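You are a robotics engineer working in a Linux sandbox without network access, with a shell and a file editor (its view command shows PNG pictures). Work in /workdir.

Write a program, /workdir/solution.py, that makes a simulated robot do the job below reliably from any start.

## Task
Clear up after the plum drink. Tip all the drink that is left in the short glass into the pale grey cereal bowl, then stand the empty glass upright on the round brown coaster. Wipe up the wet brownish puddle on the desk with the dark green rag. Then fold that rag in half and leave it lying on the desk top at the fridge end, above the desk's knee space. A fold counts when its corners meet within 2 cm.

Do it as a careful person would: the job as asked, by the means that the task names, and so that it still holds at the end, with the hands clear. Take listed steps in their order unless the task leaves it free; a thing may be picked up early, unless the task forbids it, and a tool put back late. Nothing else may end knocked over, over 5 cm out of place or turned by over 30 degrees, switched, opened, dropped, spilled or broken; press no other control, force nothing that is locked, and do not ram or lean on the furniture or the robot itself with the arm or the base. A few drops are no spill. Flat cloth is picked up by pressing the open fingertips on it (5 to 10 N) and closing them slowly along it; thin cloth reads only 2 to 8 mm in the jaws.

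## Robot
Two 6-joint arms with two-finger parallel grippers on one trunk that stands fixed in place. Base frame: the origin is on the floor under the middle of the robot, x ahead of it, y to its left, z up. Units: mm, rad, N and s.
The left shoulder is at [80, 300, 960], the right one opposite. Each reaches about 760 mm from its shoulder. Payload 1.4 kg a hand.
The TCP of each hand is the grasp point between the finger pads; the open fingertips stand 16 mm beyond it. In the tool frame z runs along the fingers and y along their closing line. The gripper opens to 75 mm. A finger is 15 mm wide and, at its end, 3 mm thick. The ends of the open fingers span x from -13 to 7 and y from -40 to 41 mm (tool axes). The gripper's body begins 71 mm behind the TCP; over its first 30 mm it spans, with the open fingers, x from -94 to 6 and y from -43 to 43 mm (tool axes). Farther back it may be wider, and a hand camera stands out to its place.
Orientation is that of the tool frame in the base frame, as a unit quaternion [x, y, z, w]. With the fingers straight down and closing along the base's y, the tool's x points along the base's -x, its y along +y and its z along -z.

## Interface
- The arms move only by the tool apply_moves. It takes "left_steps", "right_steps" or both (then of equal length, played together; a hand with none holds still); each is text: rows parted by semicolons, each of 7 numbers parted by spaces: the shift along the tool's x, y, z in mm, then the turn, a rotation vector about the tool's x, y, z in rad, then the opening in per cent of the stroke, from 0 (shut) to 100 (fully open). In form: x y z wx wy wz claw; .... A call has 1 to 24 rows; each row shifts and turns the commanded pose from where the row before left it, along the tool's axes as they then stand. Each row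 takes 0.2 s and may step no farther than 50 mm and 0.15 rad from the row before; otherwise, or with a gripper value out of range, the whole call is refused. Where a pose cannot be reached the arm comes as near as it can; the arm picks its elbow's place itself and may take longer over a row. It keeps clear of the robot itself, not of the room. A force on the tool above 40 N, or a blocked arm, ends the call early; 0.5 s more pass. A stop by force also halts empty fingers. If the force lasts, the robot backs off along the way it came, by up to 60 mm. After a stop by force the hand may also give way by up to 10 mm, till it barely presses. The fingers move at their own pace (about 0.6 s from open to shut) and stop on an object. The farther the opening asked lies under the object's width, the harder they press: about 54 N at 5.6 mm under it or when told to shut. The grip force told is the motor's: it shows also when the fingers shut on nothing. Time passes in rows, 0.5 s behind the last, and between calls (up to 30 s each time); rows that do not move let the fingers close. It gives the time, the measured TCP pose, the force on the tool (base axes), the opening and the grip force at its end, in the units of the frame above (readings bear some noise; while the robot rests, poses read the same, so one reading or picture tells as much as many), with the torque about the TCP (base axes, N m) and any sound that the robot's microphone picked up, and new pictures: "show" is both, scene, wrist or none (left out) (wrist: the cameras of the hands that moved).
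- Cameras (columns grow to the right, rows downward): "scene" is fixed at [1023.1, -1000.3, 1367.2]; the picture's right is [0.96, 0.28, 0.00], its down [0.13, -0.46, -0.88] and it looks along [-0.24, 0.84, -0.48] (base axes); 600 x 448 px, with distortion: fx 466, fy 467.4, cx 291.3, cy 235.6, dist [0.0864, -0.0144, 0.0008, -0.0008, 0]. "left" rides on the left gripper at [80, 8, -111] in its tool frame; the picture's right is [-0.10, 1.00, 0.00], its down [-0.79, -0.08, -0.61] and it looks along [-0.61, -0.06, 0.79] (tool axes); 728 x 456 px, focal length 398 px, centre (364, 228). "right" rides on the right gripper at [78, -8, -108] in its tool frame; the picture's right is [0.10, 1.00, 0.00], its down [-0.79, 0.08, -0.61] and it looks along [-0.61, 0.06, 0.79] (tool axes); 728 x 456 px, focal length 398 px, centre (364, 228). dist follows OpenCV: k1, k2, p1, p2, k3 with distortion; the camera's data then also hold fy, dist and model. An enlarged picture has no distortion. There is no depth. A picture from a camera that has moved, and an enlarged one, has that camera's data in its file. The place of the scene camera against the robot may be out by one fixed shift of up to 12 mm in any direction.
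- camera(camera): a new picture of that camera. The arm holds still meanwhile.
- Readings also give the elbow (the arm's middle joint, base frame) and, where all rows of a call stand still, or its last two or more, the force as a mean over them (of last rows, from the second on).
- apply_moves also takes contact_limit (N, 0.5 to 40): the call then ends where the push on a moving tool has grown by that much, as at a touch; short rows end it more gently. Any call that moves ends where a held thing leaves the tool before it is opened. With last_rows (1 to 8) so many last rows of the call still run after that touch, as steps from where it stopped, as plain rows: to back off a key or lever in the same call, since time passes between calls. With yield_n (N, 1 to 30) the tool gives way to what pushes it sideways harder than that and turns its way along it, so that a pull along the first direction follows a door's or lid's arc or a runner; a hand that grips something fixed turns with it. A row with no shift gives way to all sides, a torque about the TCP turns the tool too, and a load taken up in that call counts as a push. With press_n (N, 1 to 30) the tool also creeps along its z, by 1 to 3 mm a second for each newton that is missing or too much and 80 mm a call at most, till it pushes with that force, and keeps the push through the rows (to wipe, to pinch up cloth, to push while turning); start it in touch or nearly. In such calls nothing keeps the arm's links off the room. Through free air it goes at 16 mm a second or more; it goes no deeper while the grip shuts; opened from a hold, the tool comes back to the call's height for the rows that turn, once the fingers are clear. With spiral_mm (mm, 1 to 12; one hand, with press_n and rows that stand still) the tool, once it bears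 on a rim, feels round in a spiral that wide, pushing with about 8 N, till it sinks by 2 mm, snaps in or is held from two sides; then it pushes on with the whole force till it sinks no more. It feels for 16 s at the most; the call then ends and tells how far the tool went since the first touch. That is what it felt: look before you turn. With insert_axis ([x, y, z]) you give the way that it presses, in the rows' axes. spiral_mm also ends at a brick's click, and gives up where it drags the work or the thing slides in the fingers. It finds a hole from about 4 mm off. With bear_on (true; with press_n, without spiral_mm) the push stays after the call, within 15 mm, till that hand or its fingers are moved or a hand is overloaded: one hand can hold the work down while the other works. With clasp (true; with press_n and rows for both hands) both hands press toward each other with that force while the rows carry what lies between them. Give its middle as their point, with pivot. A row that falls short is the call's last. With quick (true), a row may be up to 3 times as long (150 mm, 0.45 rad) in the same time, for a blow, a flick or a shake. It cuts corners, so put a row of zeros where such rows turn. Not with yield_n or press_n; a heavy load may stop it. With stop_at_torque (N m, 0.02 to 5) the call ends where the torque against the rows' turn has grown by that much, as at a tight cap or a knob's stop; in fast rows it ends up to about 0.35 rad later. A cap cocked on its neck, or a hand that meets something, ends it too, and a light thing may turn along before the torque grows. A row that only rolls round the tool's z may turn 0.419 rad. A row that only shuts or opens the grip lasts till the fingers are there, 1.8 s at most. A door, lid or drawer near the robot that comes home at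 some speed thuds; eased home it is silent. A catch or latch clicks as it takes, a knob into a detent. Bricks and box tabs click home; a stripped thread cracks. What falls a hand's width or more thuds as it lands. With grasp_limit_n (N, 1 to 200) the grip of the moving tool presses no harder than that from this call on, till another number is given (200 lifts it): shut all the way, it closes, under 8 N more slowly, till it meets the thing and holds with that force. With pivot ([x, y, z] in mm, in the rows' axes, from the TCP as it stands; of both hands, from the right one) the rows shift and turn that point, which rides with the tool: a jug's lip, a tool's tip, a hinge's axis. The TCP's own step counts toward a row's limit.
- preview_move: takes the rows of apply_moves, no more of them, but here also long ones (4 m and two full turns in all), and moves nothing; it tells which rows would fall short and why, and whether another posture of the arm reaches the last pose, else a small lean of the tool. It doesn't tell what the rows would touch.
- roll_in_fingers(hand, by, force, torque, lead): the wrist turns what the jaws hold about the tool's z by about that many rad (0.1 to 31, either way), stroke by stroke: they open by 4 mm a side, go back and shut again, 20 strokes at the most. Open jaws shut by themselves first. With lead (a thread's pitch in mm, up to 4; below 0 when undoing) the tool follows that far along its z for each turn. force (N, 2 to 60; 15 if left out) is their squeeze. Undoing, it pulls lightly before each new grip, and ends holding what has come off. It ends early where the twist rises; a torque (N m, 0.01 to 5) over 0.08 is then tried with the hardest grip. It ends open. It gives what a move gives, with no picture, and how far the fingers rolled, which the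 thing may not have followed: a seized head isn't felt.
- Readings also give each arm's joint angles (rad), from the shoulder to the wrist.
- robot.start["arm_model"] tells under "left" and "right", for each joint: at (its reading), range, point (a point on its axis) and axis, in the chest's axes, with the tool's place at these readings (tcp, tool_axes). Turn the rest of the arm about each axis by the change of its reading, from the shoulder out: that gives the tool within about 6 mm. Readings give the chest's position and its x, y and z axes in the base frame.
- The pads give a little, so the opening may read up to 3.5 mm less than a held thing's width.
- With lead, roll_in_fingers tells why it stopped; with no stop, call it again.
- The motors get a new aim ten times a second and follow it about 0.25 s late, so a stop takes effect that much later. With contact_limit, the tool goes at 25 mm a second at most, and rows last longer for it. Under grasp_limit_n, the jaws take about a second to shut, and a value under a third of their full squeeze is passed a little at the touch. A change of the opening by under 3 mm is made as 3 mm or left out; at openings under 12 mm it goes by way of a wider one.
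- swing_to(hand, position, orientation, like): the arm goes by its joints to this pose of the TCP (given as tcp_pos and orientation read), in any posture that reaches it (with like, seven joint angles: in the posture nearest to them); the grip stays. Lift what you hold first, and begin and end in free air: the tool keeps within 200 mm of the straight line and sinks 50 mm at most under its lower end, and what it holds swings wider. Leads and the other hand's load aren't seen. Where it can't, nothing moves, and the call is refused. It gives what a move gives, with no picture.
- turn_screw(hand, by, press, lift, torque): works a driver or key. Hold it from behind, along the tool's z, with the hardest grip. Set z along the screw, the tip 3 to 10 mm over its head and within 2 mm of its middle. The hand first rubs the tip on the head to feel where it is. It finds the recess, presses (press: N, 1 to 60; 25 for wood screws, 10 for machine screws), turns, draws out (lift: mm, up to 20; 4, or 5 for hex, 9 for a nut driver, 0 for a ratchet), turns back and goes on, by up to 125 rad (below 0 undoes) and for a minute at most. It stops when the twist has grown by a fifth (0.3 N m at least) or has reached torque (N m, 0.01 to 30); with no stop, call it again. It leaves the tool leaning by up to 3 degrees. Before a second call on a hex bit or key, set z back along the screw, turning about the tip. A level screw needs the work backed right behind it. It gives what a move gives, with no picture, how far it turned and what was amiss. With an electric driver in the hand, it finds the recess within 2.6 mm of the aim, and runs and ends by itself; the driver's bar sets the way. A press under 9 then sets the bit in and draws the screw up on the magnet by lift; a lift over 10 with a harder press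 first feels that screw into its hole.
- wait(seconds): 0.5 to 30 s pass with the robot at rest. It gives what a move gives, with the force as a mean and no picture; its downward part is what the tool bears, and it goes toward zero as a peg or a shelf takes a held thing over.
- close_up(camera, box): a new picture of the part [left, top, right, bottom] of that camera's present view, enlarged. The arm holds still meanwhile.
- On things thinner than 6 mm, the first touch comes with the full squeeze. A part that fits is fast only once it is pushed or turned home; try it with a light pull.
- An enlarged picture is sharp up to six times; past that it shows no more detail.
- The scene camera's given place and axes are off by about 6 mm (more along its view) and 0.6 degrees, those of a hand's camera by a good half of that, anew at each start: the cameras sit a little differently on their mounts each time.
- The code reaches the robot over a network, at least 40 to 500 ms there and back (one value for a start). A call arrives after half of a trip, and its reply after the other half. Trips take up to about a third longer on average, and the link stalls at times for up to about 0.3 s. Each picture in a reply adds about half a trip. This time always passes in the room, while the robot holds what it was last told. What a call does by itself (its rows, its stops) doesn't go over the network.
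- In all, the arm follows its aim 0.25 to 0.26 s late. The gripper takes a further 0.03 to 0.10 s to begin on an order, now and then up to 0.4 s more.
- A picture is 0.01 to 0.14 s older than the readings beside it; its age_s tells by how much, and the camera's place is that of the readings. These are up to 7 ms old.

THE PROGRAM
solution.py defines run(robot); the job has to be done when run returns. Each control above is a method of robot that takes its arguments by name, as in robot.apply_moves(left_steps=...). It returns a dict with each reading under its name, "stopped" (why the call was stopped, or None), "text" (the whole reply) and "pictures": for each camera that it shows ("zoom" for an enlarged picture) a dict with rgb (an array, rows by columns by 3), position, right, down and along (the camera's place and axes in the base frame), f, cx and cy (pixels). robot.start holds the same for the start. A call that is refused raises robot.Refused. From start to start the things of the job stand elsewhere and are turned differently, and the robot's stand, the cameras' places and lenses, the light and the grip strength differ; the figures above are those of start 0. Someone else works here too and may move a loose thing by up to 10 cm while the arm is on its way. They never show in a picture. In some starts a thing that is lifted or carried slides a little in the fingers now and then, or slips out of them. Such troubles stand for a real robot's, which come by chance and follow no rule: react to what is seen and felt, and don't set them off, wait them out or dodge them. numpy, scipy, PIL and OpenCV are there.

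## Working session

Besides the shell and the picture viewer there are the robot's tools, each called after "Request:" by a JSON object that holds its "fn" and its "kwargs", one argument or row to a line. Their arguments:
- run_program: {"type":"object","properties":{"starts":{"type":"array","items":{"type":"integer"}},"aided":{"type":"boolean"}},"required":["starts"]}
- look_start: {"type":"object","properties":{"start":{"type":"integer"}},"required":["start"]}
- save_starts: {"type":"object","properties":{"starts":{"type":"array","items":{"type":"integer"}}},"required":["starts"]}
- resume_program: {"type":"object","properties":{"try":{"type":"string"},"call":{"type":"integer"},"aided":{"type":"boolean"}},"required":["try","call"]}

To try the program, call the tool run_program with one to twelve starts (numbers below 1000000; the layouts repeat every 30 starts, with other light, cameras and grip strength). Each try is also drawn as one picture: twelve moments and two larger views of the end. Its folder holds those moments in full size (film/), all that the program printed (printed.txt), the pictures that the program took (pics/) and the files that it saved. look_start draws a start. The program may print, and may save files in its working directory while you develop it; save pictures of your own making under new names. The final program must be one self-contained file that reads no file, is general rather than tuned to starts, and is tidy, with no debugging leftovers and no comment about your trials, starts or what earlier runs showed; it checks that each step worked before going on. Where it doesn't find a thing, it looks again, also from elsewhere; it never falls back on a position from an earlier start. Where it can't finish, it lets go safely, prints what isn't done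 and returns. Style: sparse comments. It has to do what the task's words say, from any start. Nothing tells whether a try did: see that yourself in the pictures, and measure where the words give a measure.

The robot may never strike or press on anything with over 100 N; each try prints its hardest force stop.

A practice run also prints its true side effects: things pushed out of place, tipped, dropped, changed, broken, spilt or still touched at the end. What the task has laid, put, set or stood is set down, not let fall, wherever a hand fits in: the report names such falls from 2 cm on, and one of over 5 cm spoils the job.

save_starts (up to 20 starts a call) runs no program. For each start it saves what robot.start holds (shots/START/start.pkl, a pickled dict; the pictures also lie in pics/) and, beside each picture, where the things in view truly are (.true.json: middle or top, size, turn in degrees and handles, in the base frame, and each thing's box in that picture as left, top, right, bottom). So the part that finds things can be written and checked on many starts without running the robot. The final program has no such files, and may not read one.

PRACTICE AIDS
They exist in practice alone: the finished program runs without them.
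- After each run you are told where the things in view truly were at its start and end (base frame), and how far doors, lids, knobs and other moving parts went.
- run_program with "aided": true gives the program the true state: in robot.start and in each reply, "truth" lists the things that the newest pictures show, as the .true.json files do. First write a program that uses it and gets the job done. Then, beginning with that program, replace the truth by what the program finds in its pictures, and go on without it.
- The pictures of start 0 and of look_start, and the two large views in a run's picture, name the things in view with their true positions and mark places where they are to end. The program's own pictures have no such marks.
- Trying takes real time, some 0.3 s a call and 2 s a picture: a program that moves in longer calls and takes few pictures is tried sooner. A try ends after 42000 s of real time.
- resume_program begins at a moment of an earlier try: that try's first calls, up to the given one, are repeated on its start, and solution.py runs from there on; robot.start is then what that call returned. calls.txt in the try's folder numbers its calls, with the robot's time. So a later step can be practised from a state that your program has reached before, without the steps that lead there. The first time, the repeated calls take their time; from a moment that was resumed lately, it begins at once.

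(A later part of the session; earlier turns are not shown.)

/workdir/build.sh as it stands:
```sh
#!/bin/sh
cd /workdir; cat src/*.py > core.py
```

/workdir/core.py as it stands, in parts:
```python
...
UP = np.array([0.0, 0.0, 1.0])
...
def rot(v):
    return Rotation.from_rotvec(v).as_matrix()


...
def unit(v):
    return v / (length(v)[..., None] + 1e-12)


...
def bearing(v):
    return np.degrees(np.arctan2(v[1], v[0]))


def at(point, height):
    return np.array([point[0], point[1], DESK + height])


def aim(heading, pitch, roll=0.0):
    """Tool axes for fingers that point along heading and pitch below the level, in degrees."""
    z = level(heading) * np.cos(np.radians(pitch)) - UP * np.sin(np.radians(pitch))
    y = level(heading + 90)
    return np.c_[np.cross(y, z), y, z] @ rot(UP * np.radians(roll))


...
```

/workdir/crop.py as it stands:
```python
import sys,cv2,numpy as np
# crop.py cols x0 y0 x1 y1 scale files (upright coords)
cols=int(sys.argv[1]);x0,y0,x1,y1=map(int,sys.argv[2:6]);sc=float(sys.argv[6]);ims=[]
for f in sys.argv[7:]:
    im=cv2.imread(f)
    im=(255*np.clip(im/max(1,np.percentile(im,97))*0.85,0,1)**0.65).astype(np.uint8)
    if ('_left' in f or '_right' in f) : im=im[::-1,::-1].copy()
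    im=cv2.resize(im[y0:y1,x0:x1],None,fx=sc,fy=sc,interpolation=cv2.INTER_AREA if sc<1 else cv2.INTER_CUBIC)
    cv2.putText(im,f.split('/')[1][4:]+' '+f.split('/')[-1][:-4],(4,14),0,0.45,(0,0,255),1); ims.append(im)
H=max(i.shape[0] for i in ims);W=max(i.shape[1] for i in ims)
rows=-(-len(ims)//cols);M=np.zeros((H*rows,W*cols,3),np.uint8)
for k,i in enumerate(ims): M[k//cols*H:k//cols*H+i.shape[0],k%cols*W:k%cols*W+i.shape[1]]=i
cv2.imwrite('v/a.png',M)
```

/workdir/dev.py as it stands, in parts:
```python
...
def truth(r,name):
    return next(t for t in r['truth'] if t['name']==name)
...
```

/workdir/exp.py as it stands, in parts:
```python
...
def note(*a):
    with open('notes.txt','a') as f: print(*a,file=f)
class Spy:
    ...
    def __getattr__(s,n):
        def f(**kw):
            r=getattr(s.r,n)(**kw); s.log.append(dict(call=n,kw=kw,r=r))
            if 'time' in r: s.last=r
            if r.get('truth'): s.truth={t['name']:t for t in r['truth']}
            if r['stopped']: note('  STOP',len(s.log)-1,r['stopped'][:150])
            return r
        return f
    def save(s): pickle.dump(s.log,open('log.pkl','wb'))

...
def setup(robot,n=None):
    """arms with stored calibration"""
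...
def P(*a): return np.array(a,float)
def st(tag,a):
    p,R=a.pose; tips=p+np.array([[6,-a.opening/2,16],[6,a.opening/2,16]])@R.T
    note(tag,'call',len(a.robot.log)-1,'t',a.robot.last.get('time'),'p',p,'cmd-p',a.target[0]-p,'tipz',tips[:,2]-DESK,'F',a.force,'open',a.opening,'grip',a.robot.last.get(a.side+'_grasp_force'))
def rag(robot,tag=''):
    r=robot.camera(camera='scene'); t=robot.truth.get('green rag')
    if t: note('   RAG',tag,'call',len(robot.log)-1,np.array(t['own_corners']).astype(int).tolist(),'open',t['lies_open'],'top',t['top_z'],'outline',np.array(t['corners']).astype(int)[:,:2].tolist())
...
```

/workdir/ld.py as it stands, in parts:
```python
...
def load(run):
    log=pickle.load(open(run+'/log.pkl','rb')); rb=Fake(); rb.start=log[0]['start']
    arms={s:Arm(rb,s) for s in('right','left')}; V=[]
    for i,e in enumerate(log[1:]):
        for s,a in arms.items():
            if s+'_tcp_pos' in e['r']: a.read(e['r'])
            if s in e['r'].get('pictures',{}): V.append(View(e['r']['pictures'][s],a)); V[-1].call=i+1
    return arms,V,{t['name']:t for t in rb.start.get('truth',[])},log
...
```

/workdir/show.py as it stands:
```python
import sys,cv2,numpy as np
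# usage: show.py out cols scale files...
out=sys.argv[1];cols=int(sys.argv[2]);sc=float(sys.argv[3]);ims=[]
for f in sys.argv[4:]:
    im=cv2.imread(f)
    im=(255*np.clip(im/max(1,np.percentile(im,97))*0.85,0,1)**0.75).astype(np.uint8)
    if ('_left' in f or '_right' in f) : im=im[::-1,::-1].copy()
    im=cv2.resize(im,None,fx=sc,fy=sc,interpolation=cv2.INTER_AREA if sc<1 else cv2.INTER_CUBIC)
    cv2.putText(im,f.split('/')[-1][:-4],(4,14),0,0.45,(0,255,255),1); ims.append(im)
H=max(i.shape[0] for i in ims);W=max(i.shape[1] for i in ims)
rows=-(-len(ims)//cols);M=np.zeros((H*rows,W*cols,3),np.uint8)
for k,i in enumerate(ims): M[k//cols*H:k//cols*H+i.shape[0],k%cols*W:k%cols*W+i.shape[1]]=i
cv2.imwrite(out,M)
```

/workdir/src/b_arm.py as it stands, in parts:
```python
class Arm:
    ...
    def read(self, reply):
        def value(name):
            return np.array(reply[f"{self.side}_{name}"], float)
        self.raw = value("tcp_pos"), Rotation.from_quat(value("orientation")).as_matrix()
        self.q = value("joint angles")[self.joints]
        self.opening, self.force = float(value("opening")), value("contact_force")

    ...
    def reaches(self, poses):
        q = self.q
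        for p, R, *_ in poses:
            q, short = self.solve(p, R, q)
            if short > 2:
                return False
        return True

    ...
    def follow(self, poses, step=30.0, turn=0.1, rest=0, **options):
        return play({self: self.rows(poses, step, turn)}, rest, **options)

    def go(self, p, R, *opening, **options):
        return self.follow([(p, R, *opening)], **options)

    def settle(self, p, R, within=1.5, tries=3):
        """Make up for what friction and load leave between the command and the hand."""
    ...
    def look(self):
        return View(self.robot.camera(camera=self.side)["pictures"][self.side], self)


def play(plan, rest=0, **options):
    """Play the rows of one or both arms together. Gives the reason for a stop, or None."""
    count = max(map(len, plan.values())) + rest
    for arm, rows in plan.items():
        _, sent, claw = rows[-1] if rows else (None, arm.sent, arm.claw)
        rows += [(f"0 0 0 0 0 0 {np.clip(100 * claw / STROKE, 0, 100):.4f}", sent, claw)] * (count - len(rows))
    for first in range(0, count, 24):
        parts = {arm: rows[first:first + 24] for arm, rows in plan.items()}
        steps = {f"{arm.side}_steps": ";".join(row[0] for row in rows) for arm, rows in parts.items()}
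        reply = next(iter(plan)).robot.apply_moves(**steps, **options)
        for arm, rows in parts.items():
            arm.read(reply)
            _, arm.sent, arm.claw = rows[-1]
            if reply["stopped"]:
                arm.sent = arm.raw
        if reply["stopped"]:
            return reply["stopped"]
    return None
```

Request:
{"fn": "run_program", "kwargs": {
  "starts": [1],
  "aided": true
}}

```text
start 1: the program ran to its end; ended at 69 s after 55 calls; force stops 0; side effects: none; picture: runs/011_start1/film.png
truly, at the start (base frame, mm): short glass middle [720.0, -245.0, 816.0], turned -60.0 degrees; cereal bowl middle [753.0, -79.0, 814.0], turned 91.0 degrees; coaster middle [552.0, -328.0, 783.0], turned -77.0 degrees; green rag middle [553.0, 209.0, 787.0], its own corners [[446.0, 281.0, 783.0], [449.0, 266.0, 790.0], [626.0, 300.0, 790.0], [625.0, 303.0, 783.0]], 53% lying open; desk top fridge end top [790.0, -90.0, 780.0], turned -90.0 degrees; wide desk drawer middle [652.0, -76.0, 670.0], slid to 0.0 (shut 0.0, open 340.0)
truly, at the end (base frame, mm): short glass middle [720.0, -245.0, 816.0], turned -60.0 degrees; cereal bowl middle [753.0, -79.0, 814.0], turned 91.0 degrees; coaster middle [552.0, -328.0, 783.0], turned -77.0 degrees; green rag middle [498.0, 69.0, 796.0], its own corners [[499.0, 165.0, 783.0], [490.0, 148.0, 790.0], [542.0, 144.0, 792.0], [546.0, 145.0, 784.0]], 30% lying open; desk top fridge end top [790.0, -90.0, 780.0], turned -90.0 degrees; wide desk drawer middle [652.0, -76.0, 670.0], slid to 0.0 (shut 0.0, open 340.0); chair seat middle [549.0, -18.0, 461.0], turned to 0.0 degrees (shut 0.0, open 360.0)
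truly, parts that move: wide desk drawer slides from 0 (shut) to 340 (open) mm: 0 at the start, 0 to 0 on the way, 0 at the end; chair seat turns from 0 (shut) to 360 (open) degrees: 0 at the start, 0 to 0 on the way, 0 at the end
```

```bash
cd /workdir && cat runs/011_start1/notes.txt; ls runs/011_start1/pics | grep png | tr '\n' ' '; python3 show.py v/a.png 4 0.65 runs/011_start1/pics/*_zoom.png $(ls runs/011_start1/pics/*_{left,right}.png | grep -v 000_)
```

```text
ragpose [552.5 209.  780. ] 7.994864730763286
slid call 5 t 10.1 p [534.6  65.8 808.9] cmd-p [-11.   -5.2 -13.1] tipz [11.1 12.6] F [-3.7  4.6  3. ] open 74.9 grip 0.1
slid call 6 t 11.4 p [531.6  60.5 808.9] cmd-p [-19.5  -5.3 -13. ] tipz [10.8 13. ] F [ 5.8 -0.7  4.6] open 74.9 grip 0.0
ragpose [535.8  69.2 780. ] 3.7278834295620378
slid call 12 t 19.1 p [532.7  62.4 808.1] cmd-p [-10.5  -3.7 -12.2] tipz [10.6 11.4] F [ 4.5 -0.2  4.4] open 74.9 grip 0.0
slid call 13 t 20.4 p [530.4  60.5 809. ] cmd-p [-19.1  -5.5 -13.1] tipz [10.9 12.9] F [ 5.2 -0.2  1.5] open 74.9 grip 0.2
L call 21 t 33.4 p [527.4 130.4 818.9] cmd-p [-0.1  0.5 -1.4] tipz [21.9 22. ] F [-5.4  0.3  1.2] open 40.3 grip 0.1
R call 21 t 33.4 p [541.9  -1.7 816.4] cmd-p [0.  0.7 0.7] tipz [19.7 19.6] F [-6.8 -3.8 -0.1] open 40.0 grip 0.1
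L call 22 t 35.1 p [531.2 129.3 807.5] cmd-p [ -4.5   2.  -14. ] tipz [10.3 10.9] F [-1.8  0.8  5.4] open 40.3 grip 0.0
R call 22 t 35.1 p [545.7  -0.4 805.7] cmd-p [ -4.1  -0.2 -12.5] tipz [9.3 8.8] F [6.4 2.3 4.1] open 40.0 grip 0.4
   RAG  call 23 [[439, 148, 783], [441, 133, 790], [615, 152, 790], [615, 154, 783]] open 0.51 top 793.0 outline [[632, -7], [615, 154], [439, 148], [459, -23]]
   RAG  call 26 [[455, 150, 783], [461, 136, 790], [605, 150, 790], [608, 153, 784]] open 0.44 top 806.0 outline [[621, -11], [608, 153], [455, 150], [474, -19]]
L call 30 t 52.3 p [527.  129.5 843.8] cmd-p [ 1.1  0.9 11.9] tipz [46.9 46.8] F [-3.5 -0.2 -1.9] open 7.8 grip 35.0
R call 30 t 52.3 p [543.1   0.3 854.8] cmd-p [-1.2 -1.3  0.4] tipz [58.1 58.1] F [-9.8 -4.3 -1.8] open 7.8 grip 28.9
   RAG  call 31 [[457, 145, 783], [462, 129, 790], [589, 145, 790], [592, 147, 783]] open 0.36 top 851.0 outline [[599, -17], [592, 147], [457, 145], [479, -19]]
L call 33 t 54.2 p [526.4 129.5 870.5] cmd-p [ 3.3  0.1 40.2] tipz [73.6 73.5] F [-0.3 -0.5 -3.1] open 7.8 grip 34.1
R call 33 t 54.2 p [541.6   0.2 872.6] cmd-p [ 1.1 -2.3 37.7] tipz [75.9 75.9] F [-2.7 -1.2 -0.2] open 7.8 grip 28.6
   RAG  call 34 [[475, 148, 783], [476, 132, 790], [568, 145, 791], [569, 148, 784]] open 0.27 top 869.0 outline [[589, -12], [569, 148], [475, 148], [482, -12]]
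L call 36 t 55.8 p [534.6 127.9 884.1] cmd-p [14.4  4.2 25.6] tipz [87.1 87.2] F [-5.2  0.  -0.9] open 7.8 grip 34.5
R call 36 t 55.8 p [541.9  -0.2 872.5] cmd-p [20.5  0.6 37.5] tipz [75.8 75.8] F [-1.8 -2.1  1.4] open 7.8 grip 28.4
   RAG  call 37 [[511, 161, 784], [510, 139, 795], [553, 145, 799], [545, 143, 783]] open 0.21 top 878.0 outline [[553, 145], [511, 161], [485, -1], [585, -8]]
L call 39 t 58.0 p [510.1 126.1 845.8] cmd-p [14.4  3.1 34.1] tipz [49.  48.9] F [ 8.  -1.8 -0.8] open 7.8 grip 34.6
R call 39 t 58.0 p [519.1  -2.  835.3] cmd-p [19.  -1.  44.4] tipz [38.6 38.6] F [8.5 3.7 0. ] open 7.8 grip 28.6
   RAG  call 40 [[512, 167, 784], [504, 148, 790], [571, 150, 793], [554, 148, 784]] open 0.28 top 839.0 outline [[571, 150], [512, 167], [457, 10], [585, -11]]
L call 42 t 60.3 p [492.9 121.7 825.4] cmd-p [ 1.2  4.6 19.4] tipz [28.4 28.7] F [ 4.8 -1.   2.4] open 7.8 grip 34.1
R call 42 t 60.3 p [501.8  -1.3 815.6] cmd-p [ 6.  -4.6 29.2] tipz [19.3 18.9] F [6.8 1.6 2.1] open 7.8 grip 28.2
   RAG  call 43 [[508, 165, 783], [501, 146, 789], [562, 146, 806], [563, 148, 784]] open 0.28 top 823.0 outline [[563, 148], [508, 165], [453, 19], [578, -15]]
L call 45 t 62.5 p [489.7 119.  816.2] cmd-p [-16.3   5.8   0.5] tipz [19.2 19.9] F [3.6 3.1 9.1] open 7.8 grip 35.1
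R call 45 t 62.5 p [498.7   0.5 809.5] cmd-p [-11.4  -8.    7.5] tipz [13.6 12.8] F [ 4.8 -0.5  7.8] open 7.8 grip 27.9
   RAG  call 46 [[506, 164, 784], [501, 145, 788], [558, 146, 807], [562, 148, 784]] open 0.28 top 820.0 outline [[562, 148], [506, 164], [453, 21], [576, -15]]
L call 48 t 64.5 p [484.7 115.7 815. ] cmd-p [-11.2   9.2   1.8] tipz [17.2 19.4] F [1.9 0.5 8.9] open 29.6 grip 0.0
R call 48 t 64.5 p [493.5  -0.9 804.4] cmd-p [-6.  -6.6 12.5] tipz [9.5 6.6] F [ 1.1 -1.1  5.7] open 29.9 grip 0.9
   RAG  call 49 [[511, 163, 784], [505, 144, 788], [559, 146, 798], [564, 147, 784]] open 0.29 top 818.0 outline [[564, 147], [511, 163], [451, 23], [580, -16]]
L call 51 t 67.2 p [457.2 123.7 848.1] cmd-p [17.6 -0.3 36.7] tipz [51.5 50.9] F [ 0.2  0.2 -2. ] open 29.6 grip 0.1
R call 51 t 67.2 p [464.8 -13.2 832.5] cmd-p [23.9  4.5 52.1] tipz [35.5 36. ] F [ 4.2  2.  -2.5] open 29.6 grip 0.1
   RAG  call 52 [[499, 165, 783], [490, 148, 790], [542, 144, 792], [546, 145, 784]] open 0.3 top 821.0 outline [[546, 145], [465, 140], [423, 27], [556, -19]]
000_left.png 000_right.png 000_scene.png 002_scene.png 010_scene.png 018_scene.png 027_scene.png 028_zoom.png 031_scene.png 032_zoom.png 033_left.png 034_right.png 036_scene.png 037_zoom.png 039_scene.png 040_zoom.png 042_scene.png 043_zoom.png 045_scene.png 046_zoom.png 048_scene.png 049_zoom.png 051_scene.png 052_zoom.png 054_scene.png 055_zoom.png 057_scene.png 058_zoom.png 059_left.png 060_right.png 
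```

View /workdir/v/a.png

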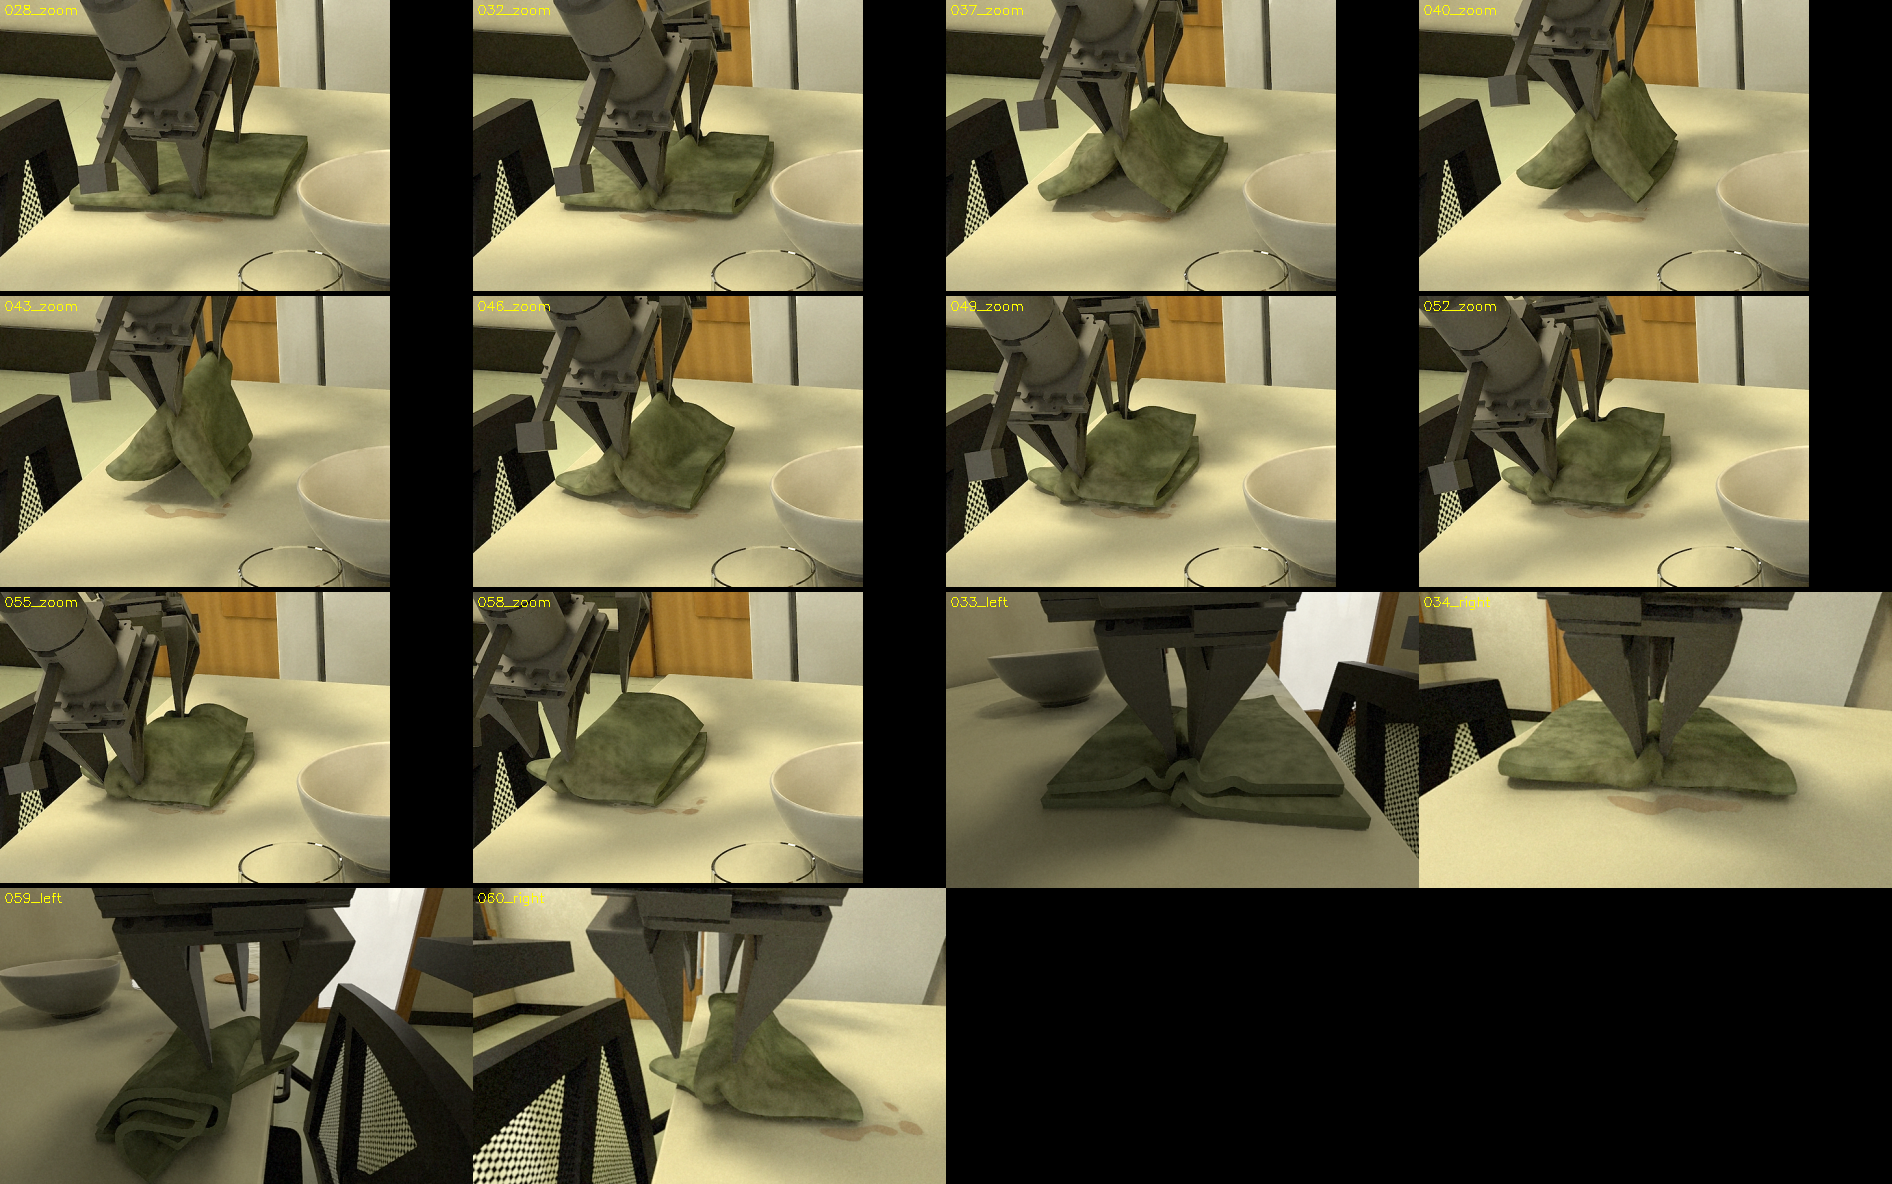

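```bash
cd /workdir && python3 - <<'E'
import pickle
log=pickle.load(open('runs/011_start1/log.pkl','rb'))
for i in (22,25,30,33,36,39,51):
    e=log[i]; print(i,e['call'],{k:v for k,v in e['r'].items() if k not in('text','pictures','truth') and not any(s in k for s in('orientation','elbow','chest','torque','force'))}); print('   ',[t for t in e['r']['text'].split('\n') if not t.startswith(('left_','right_','chest','time'))])
print(log[30]['kw'])
E
```

```text
22 apply_moves {'stopped': None, 'time': 35.1, 'left_tcp_pos': [533.4, 120.6, 810.8], 'left_opening': 40.3, 'left_joint angles': [0.295, 0.805, 0.0, 1.408, 0.553, 1.164, -0.906], 'right_tcp_pos': [544.3, 1.2, 804.3], 'right_opening': 40.0, 'right_joint angles': [0.492, 1.176, 0.0, 0.723, 0.913, 1.138, -0.958], "left joints allow a turn about the tool's z of": [1.047, -2.967], "right joints allow a turn about the tool's z of": [0.524, -1.047]}
    ["left joints allow a turn about the tool's z of: [1.047, -2.967]", "right joints allow a turn about the tool's z of: [0.524, -1.047]"]
25 apply_moves {'stopped': None, 'time': 48.6, 'left_tcp_pos': [536.5, 118.5, 810.7], 'left_opening': 7.8, 'left_joint angles': [0.293, 0.806, 0.0, 1.412, 0.532, 1.154, -0.906], 'right_tcp_pos': [544.9, 3.6, 803.8], 'right_opening': 7.8, 'right_joint angles': [0.492, 1.175, 0.0, 0.73, 0.897, 1.131, -0.958], "left joints allow a turn about the tool's z of": [1.047, -2.967], "right joints allow a turn about the tool's z of": [0.524, -1.047]}
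    ["left joints allow a turn about the tool's z of: [1.047, -2.967]", "right joints allow a turn about the tool's z of: [0.524, -1.047]"]
30 apply_moves {'stopped': None, 'time': 52.3, 'left_tcp_pos': [529.3, 120.8, 846.6], 'left_opening': 7.8, 'left_joint angles': [0.293, 0.763, 0.0, 1.326, 0.705, 1.15, -0.911], 'right_tcp_pos': [541.9, 2.0, 853.3], 'right_opening': 7.8, 'right_joint angles': [0.492, 1.196, 0.0, 0.489, 1.138, 1.131, -0.96], "left joints allow a turn about the tool's z of": [1.047, -2.967], "right joints allow a turn about the tool's z of": [0.0, -1.047]}
    ["left joints allow a turn about the tool's z of: [1.047, -2.967]", "right joints allow a turn about the tool's z of: [0.0, -1.047]"]
33 apply_moves {'stopped': None, 'time': 54.2, 'left_tcp_pos': [528.7, 120.8, 873.2], 'left_opening': 7.8, 'left_joint angles': [0.293, 0.74, 0.0, 1.258, 0.805, 1.15, -0.911], 'right_tcp_pos': [540.5, 2.0, 871.1], 'right_opening': 7.8, 'right_joint angles': [0.494, 1.255, 0.0, 0.298, 1.271, 1.131, -0.96], 'right hand out of reach, approached as far as the arm can': "row 3 (row 3: the arm can't take that pose from this posture; short by 10.0 mm and 0.0 rad)", "left joints allow a turn about the tool's z of": [1.047, -2.967], "right joints allow a turn about the tool's z of": [0.0, -1.047]}
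    ["right hand out of reach, approached as far as the arm can: row 3 (row 3: the arm can't take that pose from this posture; short by 10.0 mm and 0.0 rad)", "left joints allow a turn about the tool's z of: [1.047, -2.967]", "right joints allow a turn about the tool's z of: [0.0, -1.047]"]
36 apply_moves {'stopped': None, 'time': 55.8, 'left_tcp_pos': [536.8, 119.3, 887.2], 'left_opening': 7.8, 'left_joint angles': [0.291, 0.74, 0.0, 1.208, 0.829, 1.15, -0.915], 'right_tcp_pos': [540.8, 1.5, 871.0], 'right_opening': 7.8, 'right_joint angles': [0.492, 1.258, 0.0, 0.288, 1.274, 1.133, -0.96], 'right hand out of reach, approached as far as the arm can': "row 1 (row 1: the arm can't take that pose from this posture; short by 10.0 mm and 0.0 rad)", "left joints allow a turn about the tool's z of": [1.047, -2.967], "right joints allow a turn about the tool's z of": [0.0, -1.047]}
    ["right hand out of reach, approached as far as the arm can: row 1 (row 1: the arm can't take that pose from this posture; short by 10.0 mm and 0.0 rad)", "left joints allow a turn about the tool's z of: [1.047, -2.967]", "right joints allow a turn about the tool's z of: [0.0, -1.047]"]
39 apply_moves {'stopped': None, 'time': 58.0, 'left_tcp_pos': [512.3, 117.1, 848.8], 'left_opening': 7.8, 'left_joint angles': [0.309, 0.695, 0.0, 1.436, 0.653, 1.148, -0.901], 'right_tcp_pos': [517.9, -0.4, 833.9], 'right_opening': 7.8, 'right_joint angles': [0.51, 1.012, 0.0, 0.922, 0.887, 1.133, -0.949], "left joints allow a turn about the tool's z of": [1.047, -2.967], "right joints allow a turn about the tool's z of": [3.142, -1.047]}
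    ["left joints allow a turn about the tool's z of: [1.047, -2.967]", "right joints allow a turn about the tool's z of: [3.142, -1.047]"]
51 apply_moves {'stopped': None, 'time': 67.2, 'left_tcp_pos': [459.1, 113.9, 851.1], 'left_opening': 29.6, 'left_joint angles': [0.36, 0.518, 0.0, 1.714, 0.545, 1.173, -0.841], 'right_tcp_pos': [463.9, -12.0, 831.4], 'right_opening': 29.6, 'right_joint angles': [0.548, 0.782, 0.0, 1.349, 0.691, 1.154, -0.902], "left joints allow a turn about the tool's z of": [1.222, -2.967], "right joints allow a turn about the tool's z of": [2.967, -1.047]}
    ["left joints allow a turn about the tool's z of: [1.222, -2.967]", "right joints allow a turn about the tool's z of: [2.967, -1.047]"]
{'left_steps': '-4.5013 0.4094 -7.6180 -0.0000 0.0000 -0.0000 0.0000;-4.5013 0.4094 -7.6180 -0.0000 0.0000 -0.0000 0.0000;-4.5013 0.4094 -7.6180 -0.0000 0.0000 -0.0000 0.0000;-4.5013 0.4094 -7.6180 -0.0000 0.0000 -0.0000 0.0000;-4.5013 0.4094 -7.6180 -0.0000 0.0000 -0.0000 0.0000;-4.5013 0.4094 -7.6180 -0.0000 0.0000 -0.0000 0.0000;-4.5013 0.4094 -7.6180 -0.0000 0.0000 -0.0000 0.0000', 'right_steps': '-4.4786 -0.2524 -7.6373 0.0000 0.0000 0.0000 0.0000;-4.4786 -0.2524 -7.6373 0.0000 0.0000 0.0000 0.0000;-4.4786 -0.2524 -7.6373 0.0000 0.0000 0.0000 0.0000;-4.4786 -0.2524 -7.6373 0.0000 0.0000 0.0000 0.0000;-4.4786 -0.2524 -7.6373 0.0000 0.0000 0.0000 0.0000;-4.4786 -0.2524 -7.6373 0.0000 0.0000 0.0000 0.0000;-4.4786 -0.2524 -7.6373 0.0000 0.0000 0.0000 0.0000'}
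```

```bash
cd /workdir && python3 - <<'E'
s=open('/workdir/src/b_arm.py').read()
s=s.replace('''        reply = next(iter(plan)).robot.apply_moves(**steps, **options)
        for arm, rows in parts.items():
            arm.read(reply)
            _, arm.sent, arm.claw = rows[-1]
            if reply["stopped"]:
                arm.sent = arm.raw
        if reply["stopped"]:
            return reply["stopped"]
''','''        reply = next(iter(plan)).robot.apply_moves(**steps, **options)
        stopped = reply["stopped"] or next((key for key in reply if "out of reach" in key), None)
        for arm, rows in parts.items():
            arm.read(reply)
            _, arm.sent, arm.claw = rows[-1]
            if stopped:
                arm.sent = arm.raw
        if stopped:
            return stopped
''')
s=s.replace("            if short > 2:","            if short > 2 or q[2] < 0.42:")
open('/workdir/src/b_arm.py','w').write(s)
s=open('/workdir/exp.py').read()
s=s.replace("            return r\n","            for k in r:\n                if 'out of reach' in k: note('  REACH',len(s.log)-1,k[:6],r[k][:120])\n            return r\n")
s+='''
def both(l,r,pl,pr,step=10,rest=0): return play({l:l.rows(pl,step,.1),r:r.rows(pr,step,.1)},rest)
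def zoom(robot,p,size=170): 
    s=robot.start['pictures']['scene'] if 'pictures' in robot.start and 'scene' in robot.start['pictures'] else robot.camera(camera='scene')['pictures']['scene']
    v=(p-s['position'])@np.c_[s['right'],s['down'],s['along']]; u=s['f']*v[:2]/v[2]+[s['cx'],s['cy']]; w=s['f']*size/v[2]
    robot.close_up(camera='scene',box=[int(u[0]-w),int(u[1]-.75*w),int(u[0]+w),int(u[1]+.75*w)])
'''
open('/workdir/exp.py','w').write(s)
E
./build.sh
cat > solution.py <<'E'
import sys; sys.path.insert(0,'/workdir')
from exp import *
def run(robot):
    robot,r,l=setup(robot)
    try: main(robot,r,l)
    finally: robot.save()
def main(robot,r,l):
    C=np.array(robot.truth['green rag']['own_corners'])
    key=tuple(robot.truth['short glass']['centre'][:2])
    op,inb,drop,depth,al={(720,-245):(32,22,4,5,15),(788,-341):(32,22,2.5,5,15),(806,-302):(42,32,4,5,15),(751,-376):(26,16,4,5,15)}[key]
    e=unit(C[2]-C[1])*P(1,1,0); n=np.cross(UP,e); inner=at(C[1]+al*e-n*inb,0)
    def pose(o,z,shift=0):
        R=rot(-e*drop/max(o,14))@aim(bearing(e),70)
        return inner+UP*z+shift-R@P(6,-o/2,16),R,o
    l.follow([pose(op,90),pose(op,40)],rest=2); l.settle(*pose(op,20)[:2]); st('above',l)
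    l.go(*pose(op,10-depth),step=4,rest=2); st('pressed',l); l.look()
    for o in np.linspace(op,10,4)[1:]:
        l.go(*pose(o,10-depth),step=2,rest=1); st('closing',l); l.look()
    l.follow([pose(10,10-depth)[:2]+(0,)],rest=3); st('shut',l); l.look(); rag(robot)
    l.go(*pose(10,45,-n*5)[:2],step=10); st('up',l); l.look(); rag(robot)
E
```

```text
(no output)
```

Request:
{"fn": "run_program", "kwargs": {
  "starts": [1,25,38,5],
  "aided": true
}}

```text
start 1: the program ran to its end; ended at 19 s after 18 calls; force stops 0; side effects: rag is still touched; rag was laid on the spill, not wiped over it; picture: runs/012_start1/film.png
truly, at the start (base frame, mm): short glass middle [720.0, -245.0, 816.0], turned -60.0 degrees; cereal bowl middle [753.0, -79.0, 814.0], turned 91.0 degrees; coaster middle [552.0, -328.0, 783.0], turned -77.0 degrees; green rag middle [553.0, 209.0, 787.0], its own corners [[446.0, 281.0, 783.0], [449.0, 266.0, 790.0], [626.0, 300.0, 790.0], [625.0, 303.0, 783.0]], 53% lying open; desk top fridge end top [790.0, -90.0, 780.0], turned -90.0 degrees; wide desk drawer middle [652.0, -76.0, 670.0], slid to 0.0 (shut 0.0, open 340.0)
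truly, at the end (base frame, mm): short glass middle [720.0, -245.0, 816.0], turned -60.0 degrees; cereal bowl middle [753.0, -79.0, 814.0], turned 91.0 degrees; coaster middle [552.0, -328.0, 783.0], turned -77.0 degrees; green rag middle [549.0, 208.0, 790.0], its own corners [[455.0, 259.0, 801.0], [454.0, 254.0, 816.0], [614.0, 303.0, 792.0], [613.0, 306.0, 784.0]], 50% lying open; desk top fridge end top [790.0, -90.0, 780.0], turned -90.0 degrees; wide desk drawer middle [652.0, -76.0, 670.0], slid to 0.0 (shut 0.0, open 340.0)
truly, parts that move: wide desk drawer slides from 0 (shut) to 340 (open) mm: 0 at the start, 0 to 0 on the way, 0 at the end; chair seat turns from 0 (shut) to 360 (open) degrees: 0 at the start, 0 to 0 on the way, 0 at the end

start 25: the program ran to its end; ended at 20 s after 16 calls; force stops 0; side effects: rag is still touched; rag was laid on the spill, not wiped over it; picture: runs/012_start25/film.png
truly, at the start (base frame, mm): short glass middle [788.0, -341.0, 816.0], turned -50.0 degrees; cereal bowl middle [682.0, -147.0, 814.0], turned -125.0 degrees; coaster middle [549.0, -369.0, 783.0], turned -68.0 degrees; green rag middle [553.0, 209.0, 787.0], its own corners [[446.0, 281.0, 783.0], [449.0, 266.0, 790.0], [626.0, 300.0, 790.0], [625.0, 303.0, 783.0]], 53% lying open; desk top fridge end top [790.0, -90.0, 780.0], turned -90.0 degrees; wide desk drawer middle [652.0, -76.0, 670.0], slid to 0.0 (shut 0.0, open 340.0)
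truly, at the end (base frame, mm): short glass middle [788.0, -341.0, 816.0], turned -50.0 degrees; cereal bowl middle [682.0, -147.0, 814.0], turned -125.0 degrees; coaster middle [549.0, -369.0, 783.0], turned -68.0 degrees; green rag middle [546.0, 211.0, 790.0], its own corners [[451.0, 256.0, 798.0], [454.0, 253.0, 814.0], [611.0, 306.0, 791.0], [609.0, 308.0, 784.0]], 50% lying open; desk top fridge end top [790.0, -90.0, 780.0], turned -90.0 degrees; wide desk drawer middle [652.0, -76.0, 670.0], slid to 0.0 (shut 0.0, open 340.0)
truly, parts that move: wide desk drawer slides from 0 (shut) to 340 (open) mm: 0 at the start, 0 to 0 on the way, 0 at the end; chair seat turns from 0 (shut) to 360 (open) degrees: 0 at the start, 0 to 0 on the way, 0 at the end

start 38: the program ran to its end; ended at 17 s after 18 calls; force stops 0; side effects: rag is still touched; rag was laid on the spill, not wiped over it; picture: runs/012_start38/film.png
truly, at the start (base frame, mm): short glass middle [806.0, -302.0, 816.0], turned 132.0 degrees; cereal bowl middle [800.0, -113.0, 814.0], turned 151.0 degrees; coaster middle [560.0, -284.0, 783.0], turned 13.0 degrees; green rag middle [553.0, 209.0, 787.0], its own corners [[446.0, 281.0, 783.0], [449.0, 266.0, 790.0], [626.0, 300.0, 790.0], [625.0, 303.0, 783.0]], 53% lying open; wide desk drawer middle [652.0, -76.0, 670.0], slid to 0.0 (shut 0.0, open 340.0)
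truly, at the end (base frame, mm): short glass middle [806.0, -302.0, 816.0], turned 132.0 degrees; cereal bowl middle [800.0, -113.0, 814.0], turned 151.0 degrees; coaster middle [560.0, -284.0, 783.0], turned 13.0 degrees; green rag middle [546.0, 207.0, 792.0], its own corners [[449.0, 245.0, 806.0], [456.0, 249.0, 822.0], [609.0, 302.0, 792.0], [609.0, 305.0, 784.0]], 48% lying open; desk top fridge end top [790.0, -90.0, 780.0], turned -90.0 degrees; wide desk drawer middle [652.0, -76.0, 670.0], slid to 0.0 (shut 0.0, open 340.0)
truly, parts that move: wide desk drawer slides from 0 (shut) to 340 (open) mm: 0 at the start, 0 to 0 on the way, 0 at the end; chair seat turns from 0 (shut) to 360 (open) degrees: 0 at the start, 0 to 0 on the way, 0 at the end

start 5: the program ran to its end; ended at 16 s after 16 calls; force stops 0; side effects: rag is still touched; rag was laid on the spill, not wiped over it; picture: runs/012_start5/film.png
truly, at the start (base frame, mm): short glass middle [751.0, -376.0, 816.0], turned 174.0 degrees; cereal bowl middle [723.0, -160.0, 814.0], turned -1.0 degrees; coaster middle [513.0, -287.0, 783.0], turned 13.0 degrees; green rag middle [553.0, 159.0, 787.0], its own corners [[446.0, 231.0, 783.0], [449.0, 216.0, 790.0], [626.0, 250.0, 790.0], [625.0, 253.0, 783.0]], 53% lying open; desk top fridge end top [790.0, -140.0, 780.0], turned -90.0 degrees; wide desk drawer middle [652.0, -126.0, 670.0], slid to 0.0 (shut 0.0, open 340.0)
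truly, at the end (base frame, mm): short glass middle [751.0, -376.0, 816.0], turned 174.0 degrees; cereal bowl middle [723.0, -160.0, 814.0], turned -1.0 degrees; coaster middle [513.0, -287.0, 783.0], turned 13.0 degrees; green rag middle [548.0, 159.0, 790.0], its own corners [[448.0, 211.0, 802.0], [453.0, 204.0, 826.0], [616.0, 254.0, 790.0], [613.0, 256.0, 784.0]], 51% lying open; desk top fridge end top [790.0, -140.0, 780.0], turned -90.0 degrees; wide desk drawer middle [652.0, -126.0, 670.0], slid to 0.0 (shut 0.0, open 340.0)
truly, parts that move: wide desk drawer slides from 0 (shut) to 340 (open) mm: 0 at the start, 0 to 0 on the way, 0 at the end; chair seat turns from 0 (shut) to 360 (open) degrees: 0 at the start, 0 to 0 on the way, 0 at the end
```

```bash
cd /workdir && for s in 1 25 38 5; do echo == $s; cat runs/012_start$s/notes.txt; done;  python3 crop.py 6 250 180 480 400 1.3 $(for s in 1 25 38 5; do ls runs/012_start$s/pics/*_left.png | tail -6; done)
```

```text
== 1
above call 4 t 6.3 p [464.  265.  813.4] cmd-p [ 0.7 -0.1  1.5] tipz [18.5 14.5] F [-1.5  0.1  0.1] open 32.0 grip 0.2
pressed call 5 t 8.3 p [466.2 264.3 806. ] cmd-p [-1.9  0.7 -6. ] tipz [11.1  7. ] F [-1.   0.9  5.1] open 32.0 grip 0.0
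closing call 7 t 10.0 p [468.8 263.2 805.3] cmd-p [-3.9 -1.1 -5.4] tipz [10.3  6.6] F [-0.9 -0.3  5.8] open 23.9 grip 0.2
closing call 9 t 11.7 p [471.5 260.6 805.1] cmd-p [-6.2 -1.  -5.3] tipz [10.2  6.6] F [0.6 1.8 6. ] open 16.1 grip 0.5
closing call 11 t 13.4 p [472.8 258.5 805.3] cmd-p [-6.9 -1.6 -5.2] tipz [10.3  7.4] F [1.2 0.8 4.5] open 10.4 grip 7.1
shut call 13 t 15.6 p [473.2 257.4 805.7] cmd-p [-7.3 -0.5 -5.7] tipz [10.4  8.4] F [-0.3  1.   5. ] open 7.0 grip 35.2
   RAG  call 15 [[463, 263, 787], [464, 258, 794], [625, 300, 790], [625, 303, 783]] open 0.5 top 799.0 outline [[657, 140], [625, 303], [463, 263], [479, 116]]
up call 16 t 18.1 p [464.  252.7 828.2] cmd-p [ 3.9 -1.2 11.8] tipz [32.8 30.9] F [ 2.9  0.3 -3.6] open 6.8 grip 34.3
   RAG  call 18 [[455, 259, 801], [454, 254, 816], [614, 303, 792], [613, 306, 784]] open 0.5 top 820.0 outline [[656, 145], [613, 306], [455, 259], [479, 112]]
== 25
above call 2 t 4.3 p [464.3 264.4 814.6] cmd-p [ 0.5 -0.3  1.1] tipz [18.9 16.3] F [0.3 0.4 1.4] open 32.0 grip 0.1
pressed call 3 t 6.4 p [466.  264.3 805.6] cmd-p [-1.4 -0.  -4.9] tipz [9.9 7.2] F [-2.5  0.8  5.1] open 32.0 grip 0.1
closing call 5 t 8.4 p [468.1 262.7 806. ] cmd-p [-2.9 -1.5 -5.3] tipz [10.1  7.8] F [-0.4  0.9  5.1] open 24.0 grip 0.2
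closing call 7 t 10.7 p [470.9 259.9 805.6] cmd-p [-5.2 -1.4 -5. ] tipz [9.7 7.6] F [ 0.3 -0.1  4.7] open 16.4 grip 0.7
closing call 9 t 12.8 p [472.4 257.6 805.5] cmd-p [-6.  -2.2 -4.6] tipz [9.5 7.8] F [0.5 0.4 5. ] open 10.4 grip 5.4
shut call 11 t 15.4 p [472.7 257.  805.6] cmd-p [-6.3 -1.5 -4.7] tipz [9.3 8.2] F [ 0.1 -0.1  4.6] open 6.4 grip 33.4
   RAG  call 13 [[460, 262, 783], [464, 256, 794], [625, 300, 790], [624, 303, 783]] open 0.5 top 800.0 outline [[657, 140], [624, 303], [460, 262], [479, 116]]
up call 14 t 18.5 p [463.8 253.3 826.6] cmd-p [ 4.  -3.5 14.4] tipz [30.2 29.2] F [ 0.1  0.7 -2.2] open 6.2 grip 32.8
   RAG  call 16 [[451, 256, 798], [454, 253, 814], [611, 306, 791], [609, 308, 784]] open 0.5 top 820.0 outline [[654, 148], [609, 308], [451, 256], [477, 115]]
== 38
above call 4 t 6.0 p [464.1 259.2 812.3] cmd-p [1.6 0.1 2.7] tipz [17.3 13.3] F [-2.5  0.2  0.9] open 42.0 grip 0.0
pressed call 5 t 7.8 p [467.4 258.6 804.6] cmd-p [-1.7  1.3 -4.4] tipz [9.6 5.6] F [-0.8  0.1  2.5] open 42.0 grip 0.0
closing call 7 t 9.5 p [469.  255.1 804.5] cmd-p [-2.4  0.2 -4.5] tipz [9.4 5.7] F [-2.  -0.1  2.7] open 30.7 grip 0.1
closing call 9 t 11.2 p [472.2 249.9 804.6] cmd-p [-4.7  1.2 -4.6] tipz [9.6 5.9] F [-2.2 -0.3  2.8] open 19.9 grip 1.0
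closing call 11 t 12.7 p [474.5 246.6 804. ] cmd-p [-6.3  0.8 -3.9] tipz [9.1 6.1] F [ 2.4 -0.2  3.3] open 10.6 grip 8.9
shut call 13 t 14.6 p [475.  245.7 804.6] cmd-p [-6.7  1.6 -4.5] tipz [9.4 7.1] F [0.2 0.4 2.7] open 7.9 grip 38.0
   RAG  call 15 [[460, 250, 784], [465, 251, 796], [622, 300, 790], [621, 302, 783]] open 0.49 top 803.0 outline [[657, 140], [621, 302], [460, 250], [480, 115]]
up call 16 t 16.7 p [466.3 242.  830.9] cmd-p [ 2.8 -0.9  9.1] tipz [35.5 33.4] F [-0.6  0.8 -2.8] open 7.7 grip 37.4
   RAG  call 18 [[449, 245, 806], [456, 249, 822], [609, 302, 792], [609, 305, 784]] open 0.48 top 829.0 outline [[652, 145], [609, 305], [449, 245], [475, 114]]
== 5
above call 2 t 3.8 p [463.7 219.  814.8] cmd-p [ 0.3 -0.8  0.1] tipz [19.9 15.9] F [0.9 0.  1.6] open 26.0 grip 0.2
pressed call 3 t 5.6 p [465.5 218.5 804.7] cmd-p [-1.7 -0.3 -4.9] tipz [9.9 5.8] F [-0.7  0.5  4.9] open 26.0 grip 0.0
closing call 5 t 7.3 p [468.5 215.8 804.4] cmd-p [-4.4  0.3 -4.5] tipz [9.6 5.6] F [-0.6  0.4  4.9] open 21.1 grip 0.1
closing call 7 t 9.1 p [470.4 213.2 804.1] cmd-p [-6.1  1.2 -4.4] tipz [9.5 5.6] F [ 2.7 -0.5  4.5] open 15.2 grip 0.1
closing call 9 t 11.0 p [470.7 211.  804.1] cmd-p [-6.   1.3 -3.9] tipz [9.  6.5] F [-0.4  0.9  2.8] open 8.7 grip 4.9
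shut call 11 t 12.8 p [471.1 210.  804.1] cmd-p [-6.3  2.1 -4. ] tipz [8.6 7. ] F [-1.8  0.9  2.9] open 5.7 grip 36.3
   RAG  call 13 [[459, 212, 783], [463, 204, 805], [626, 250, 790], [625, 253, 783]] open 0.51 top 805.0 outline [[657, 90], [625, 253], [459, 212], [479, 64]]
up call 14 t 15.3 p [461.5 209.2 826.6] cmd-p [ 5.6 -1.2 13.4] tipz [30.8 29.5] F [-0.4  0.2 -2.5] open 4.9 grip 59.7
   RAG  call 16 [[448, 211, 802], [453, 204, 826], [616, 254, 790], [613, 256, 784]] open 0.51 top 826.0 outline [[655, 96], [613, 256], [448, 211], [479, 62]]
```

View /workdir/v/a.png

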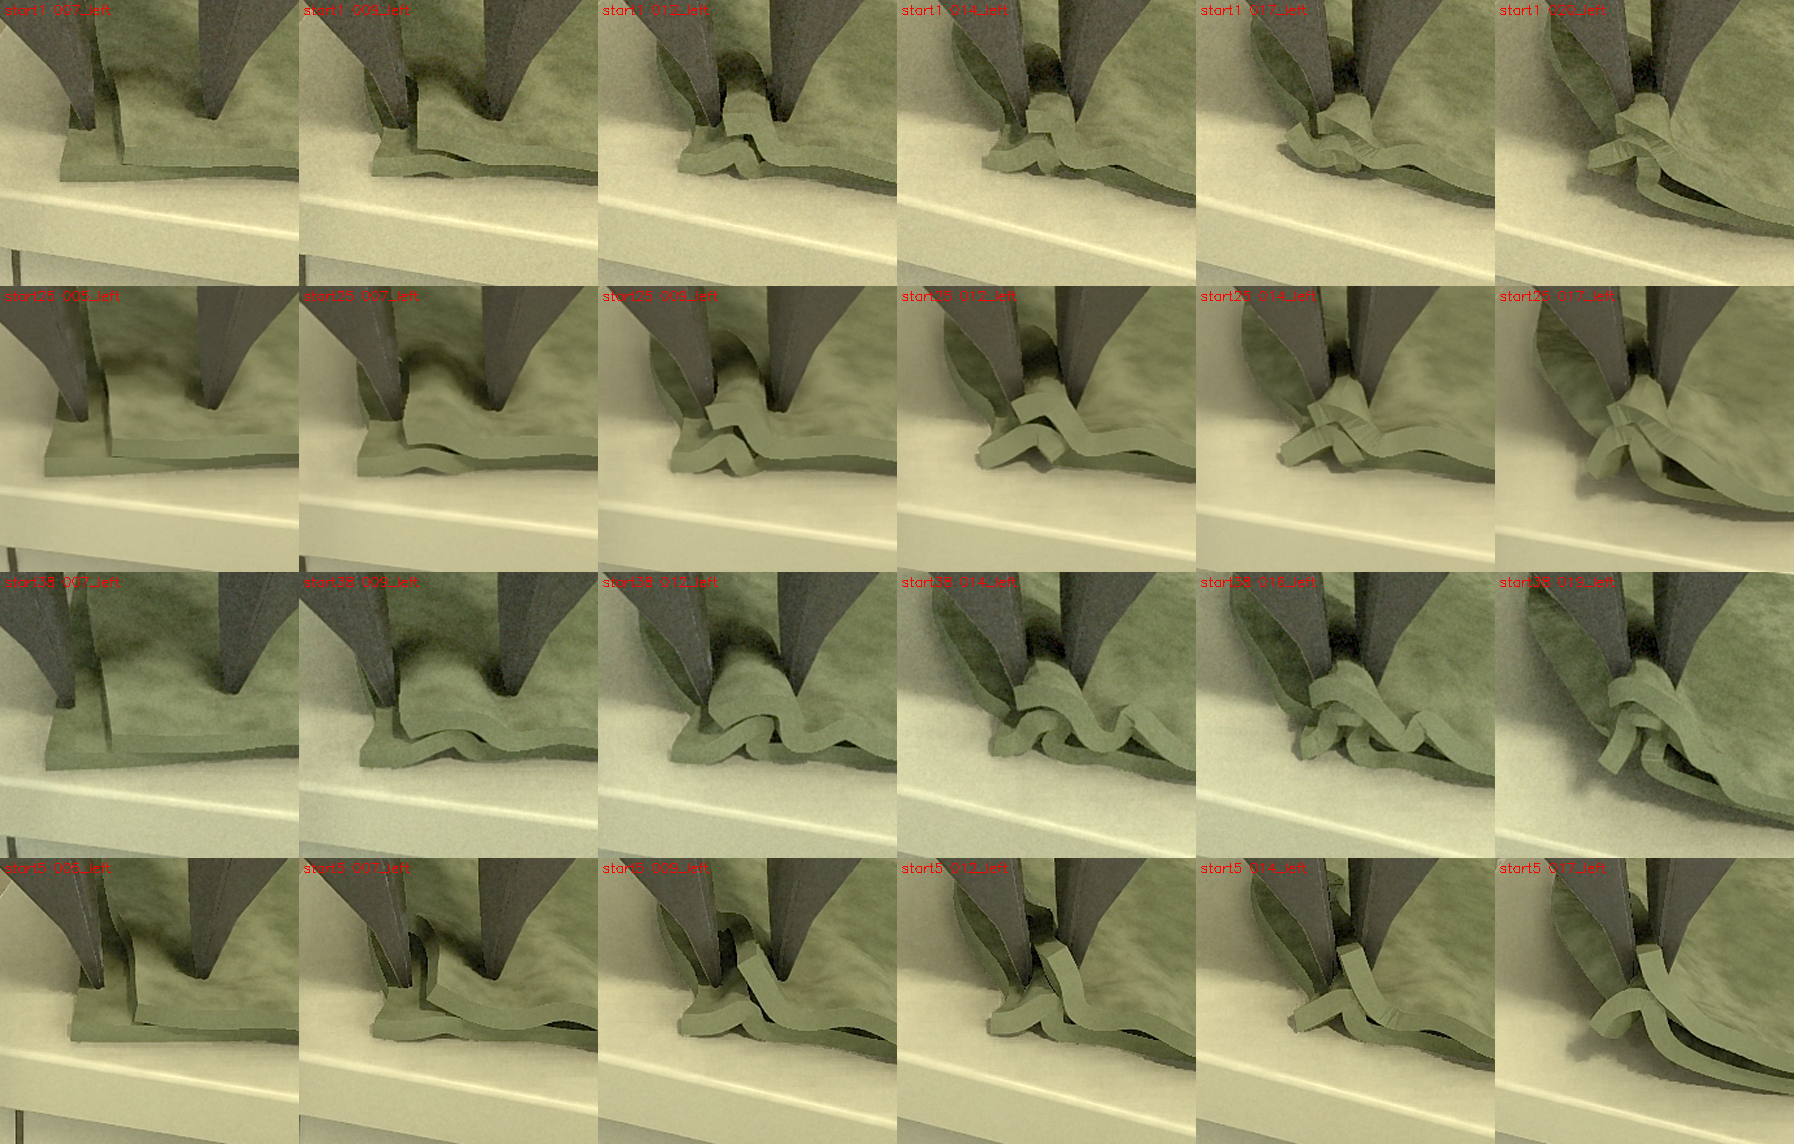

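```bash
cd /workdir && sed -i 's/{(720,-245):(32,22,4,5,15),(788,-341):(32,22,2.5,5,15),(806,-302):(42,32,4,5,15),(751,-376):(26,16,4,5,15)}/{(720,-245):(30,20,0,3,15),(788,-341):(30,20,-2,3,15),(806,-302):(30,20,0.8,1,15),(751,-376):(30,20,0,3,80)}/' solution.py
```

```text
(no output)
```

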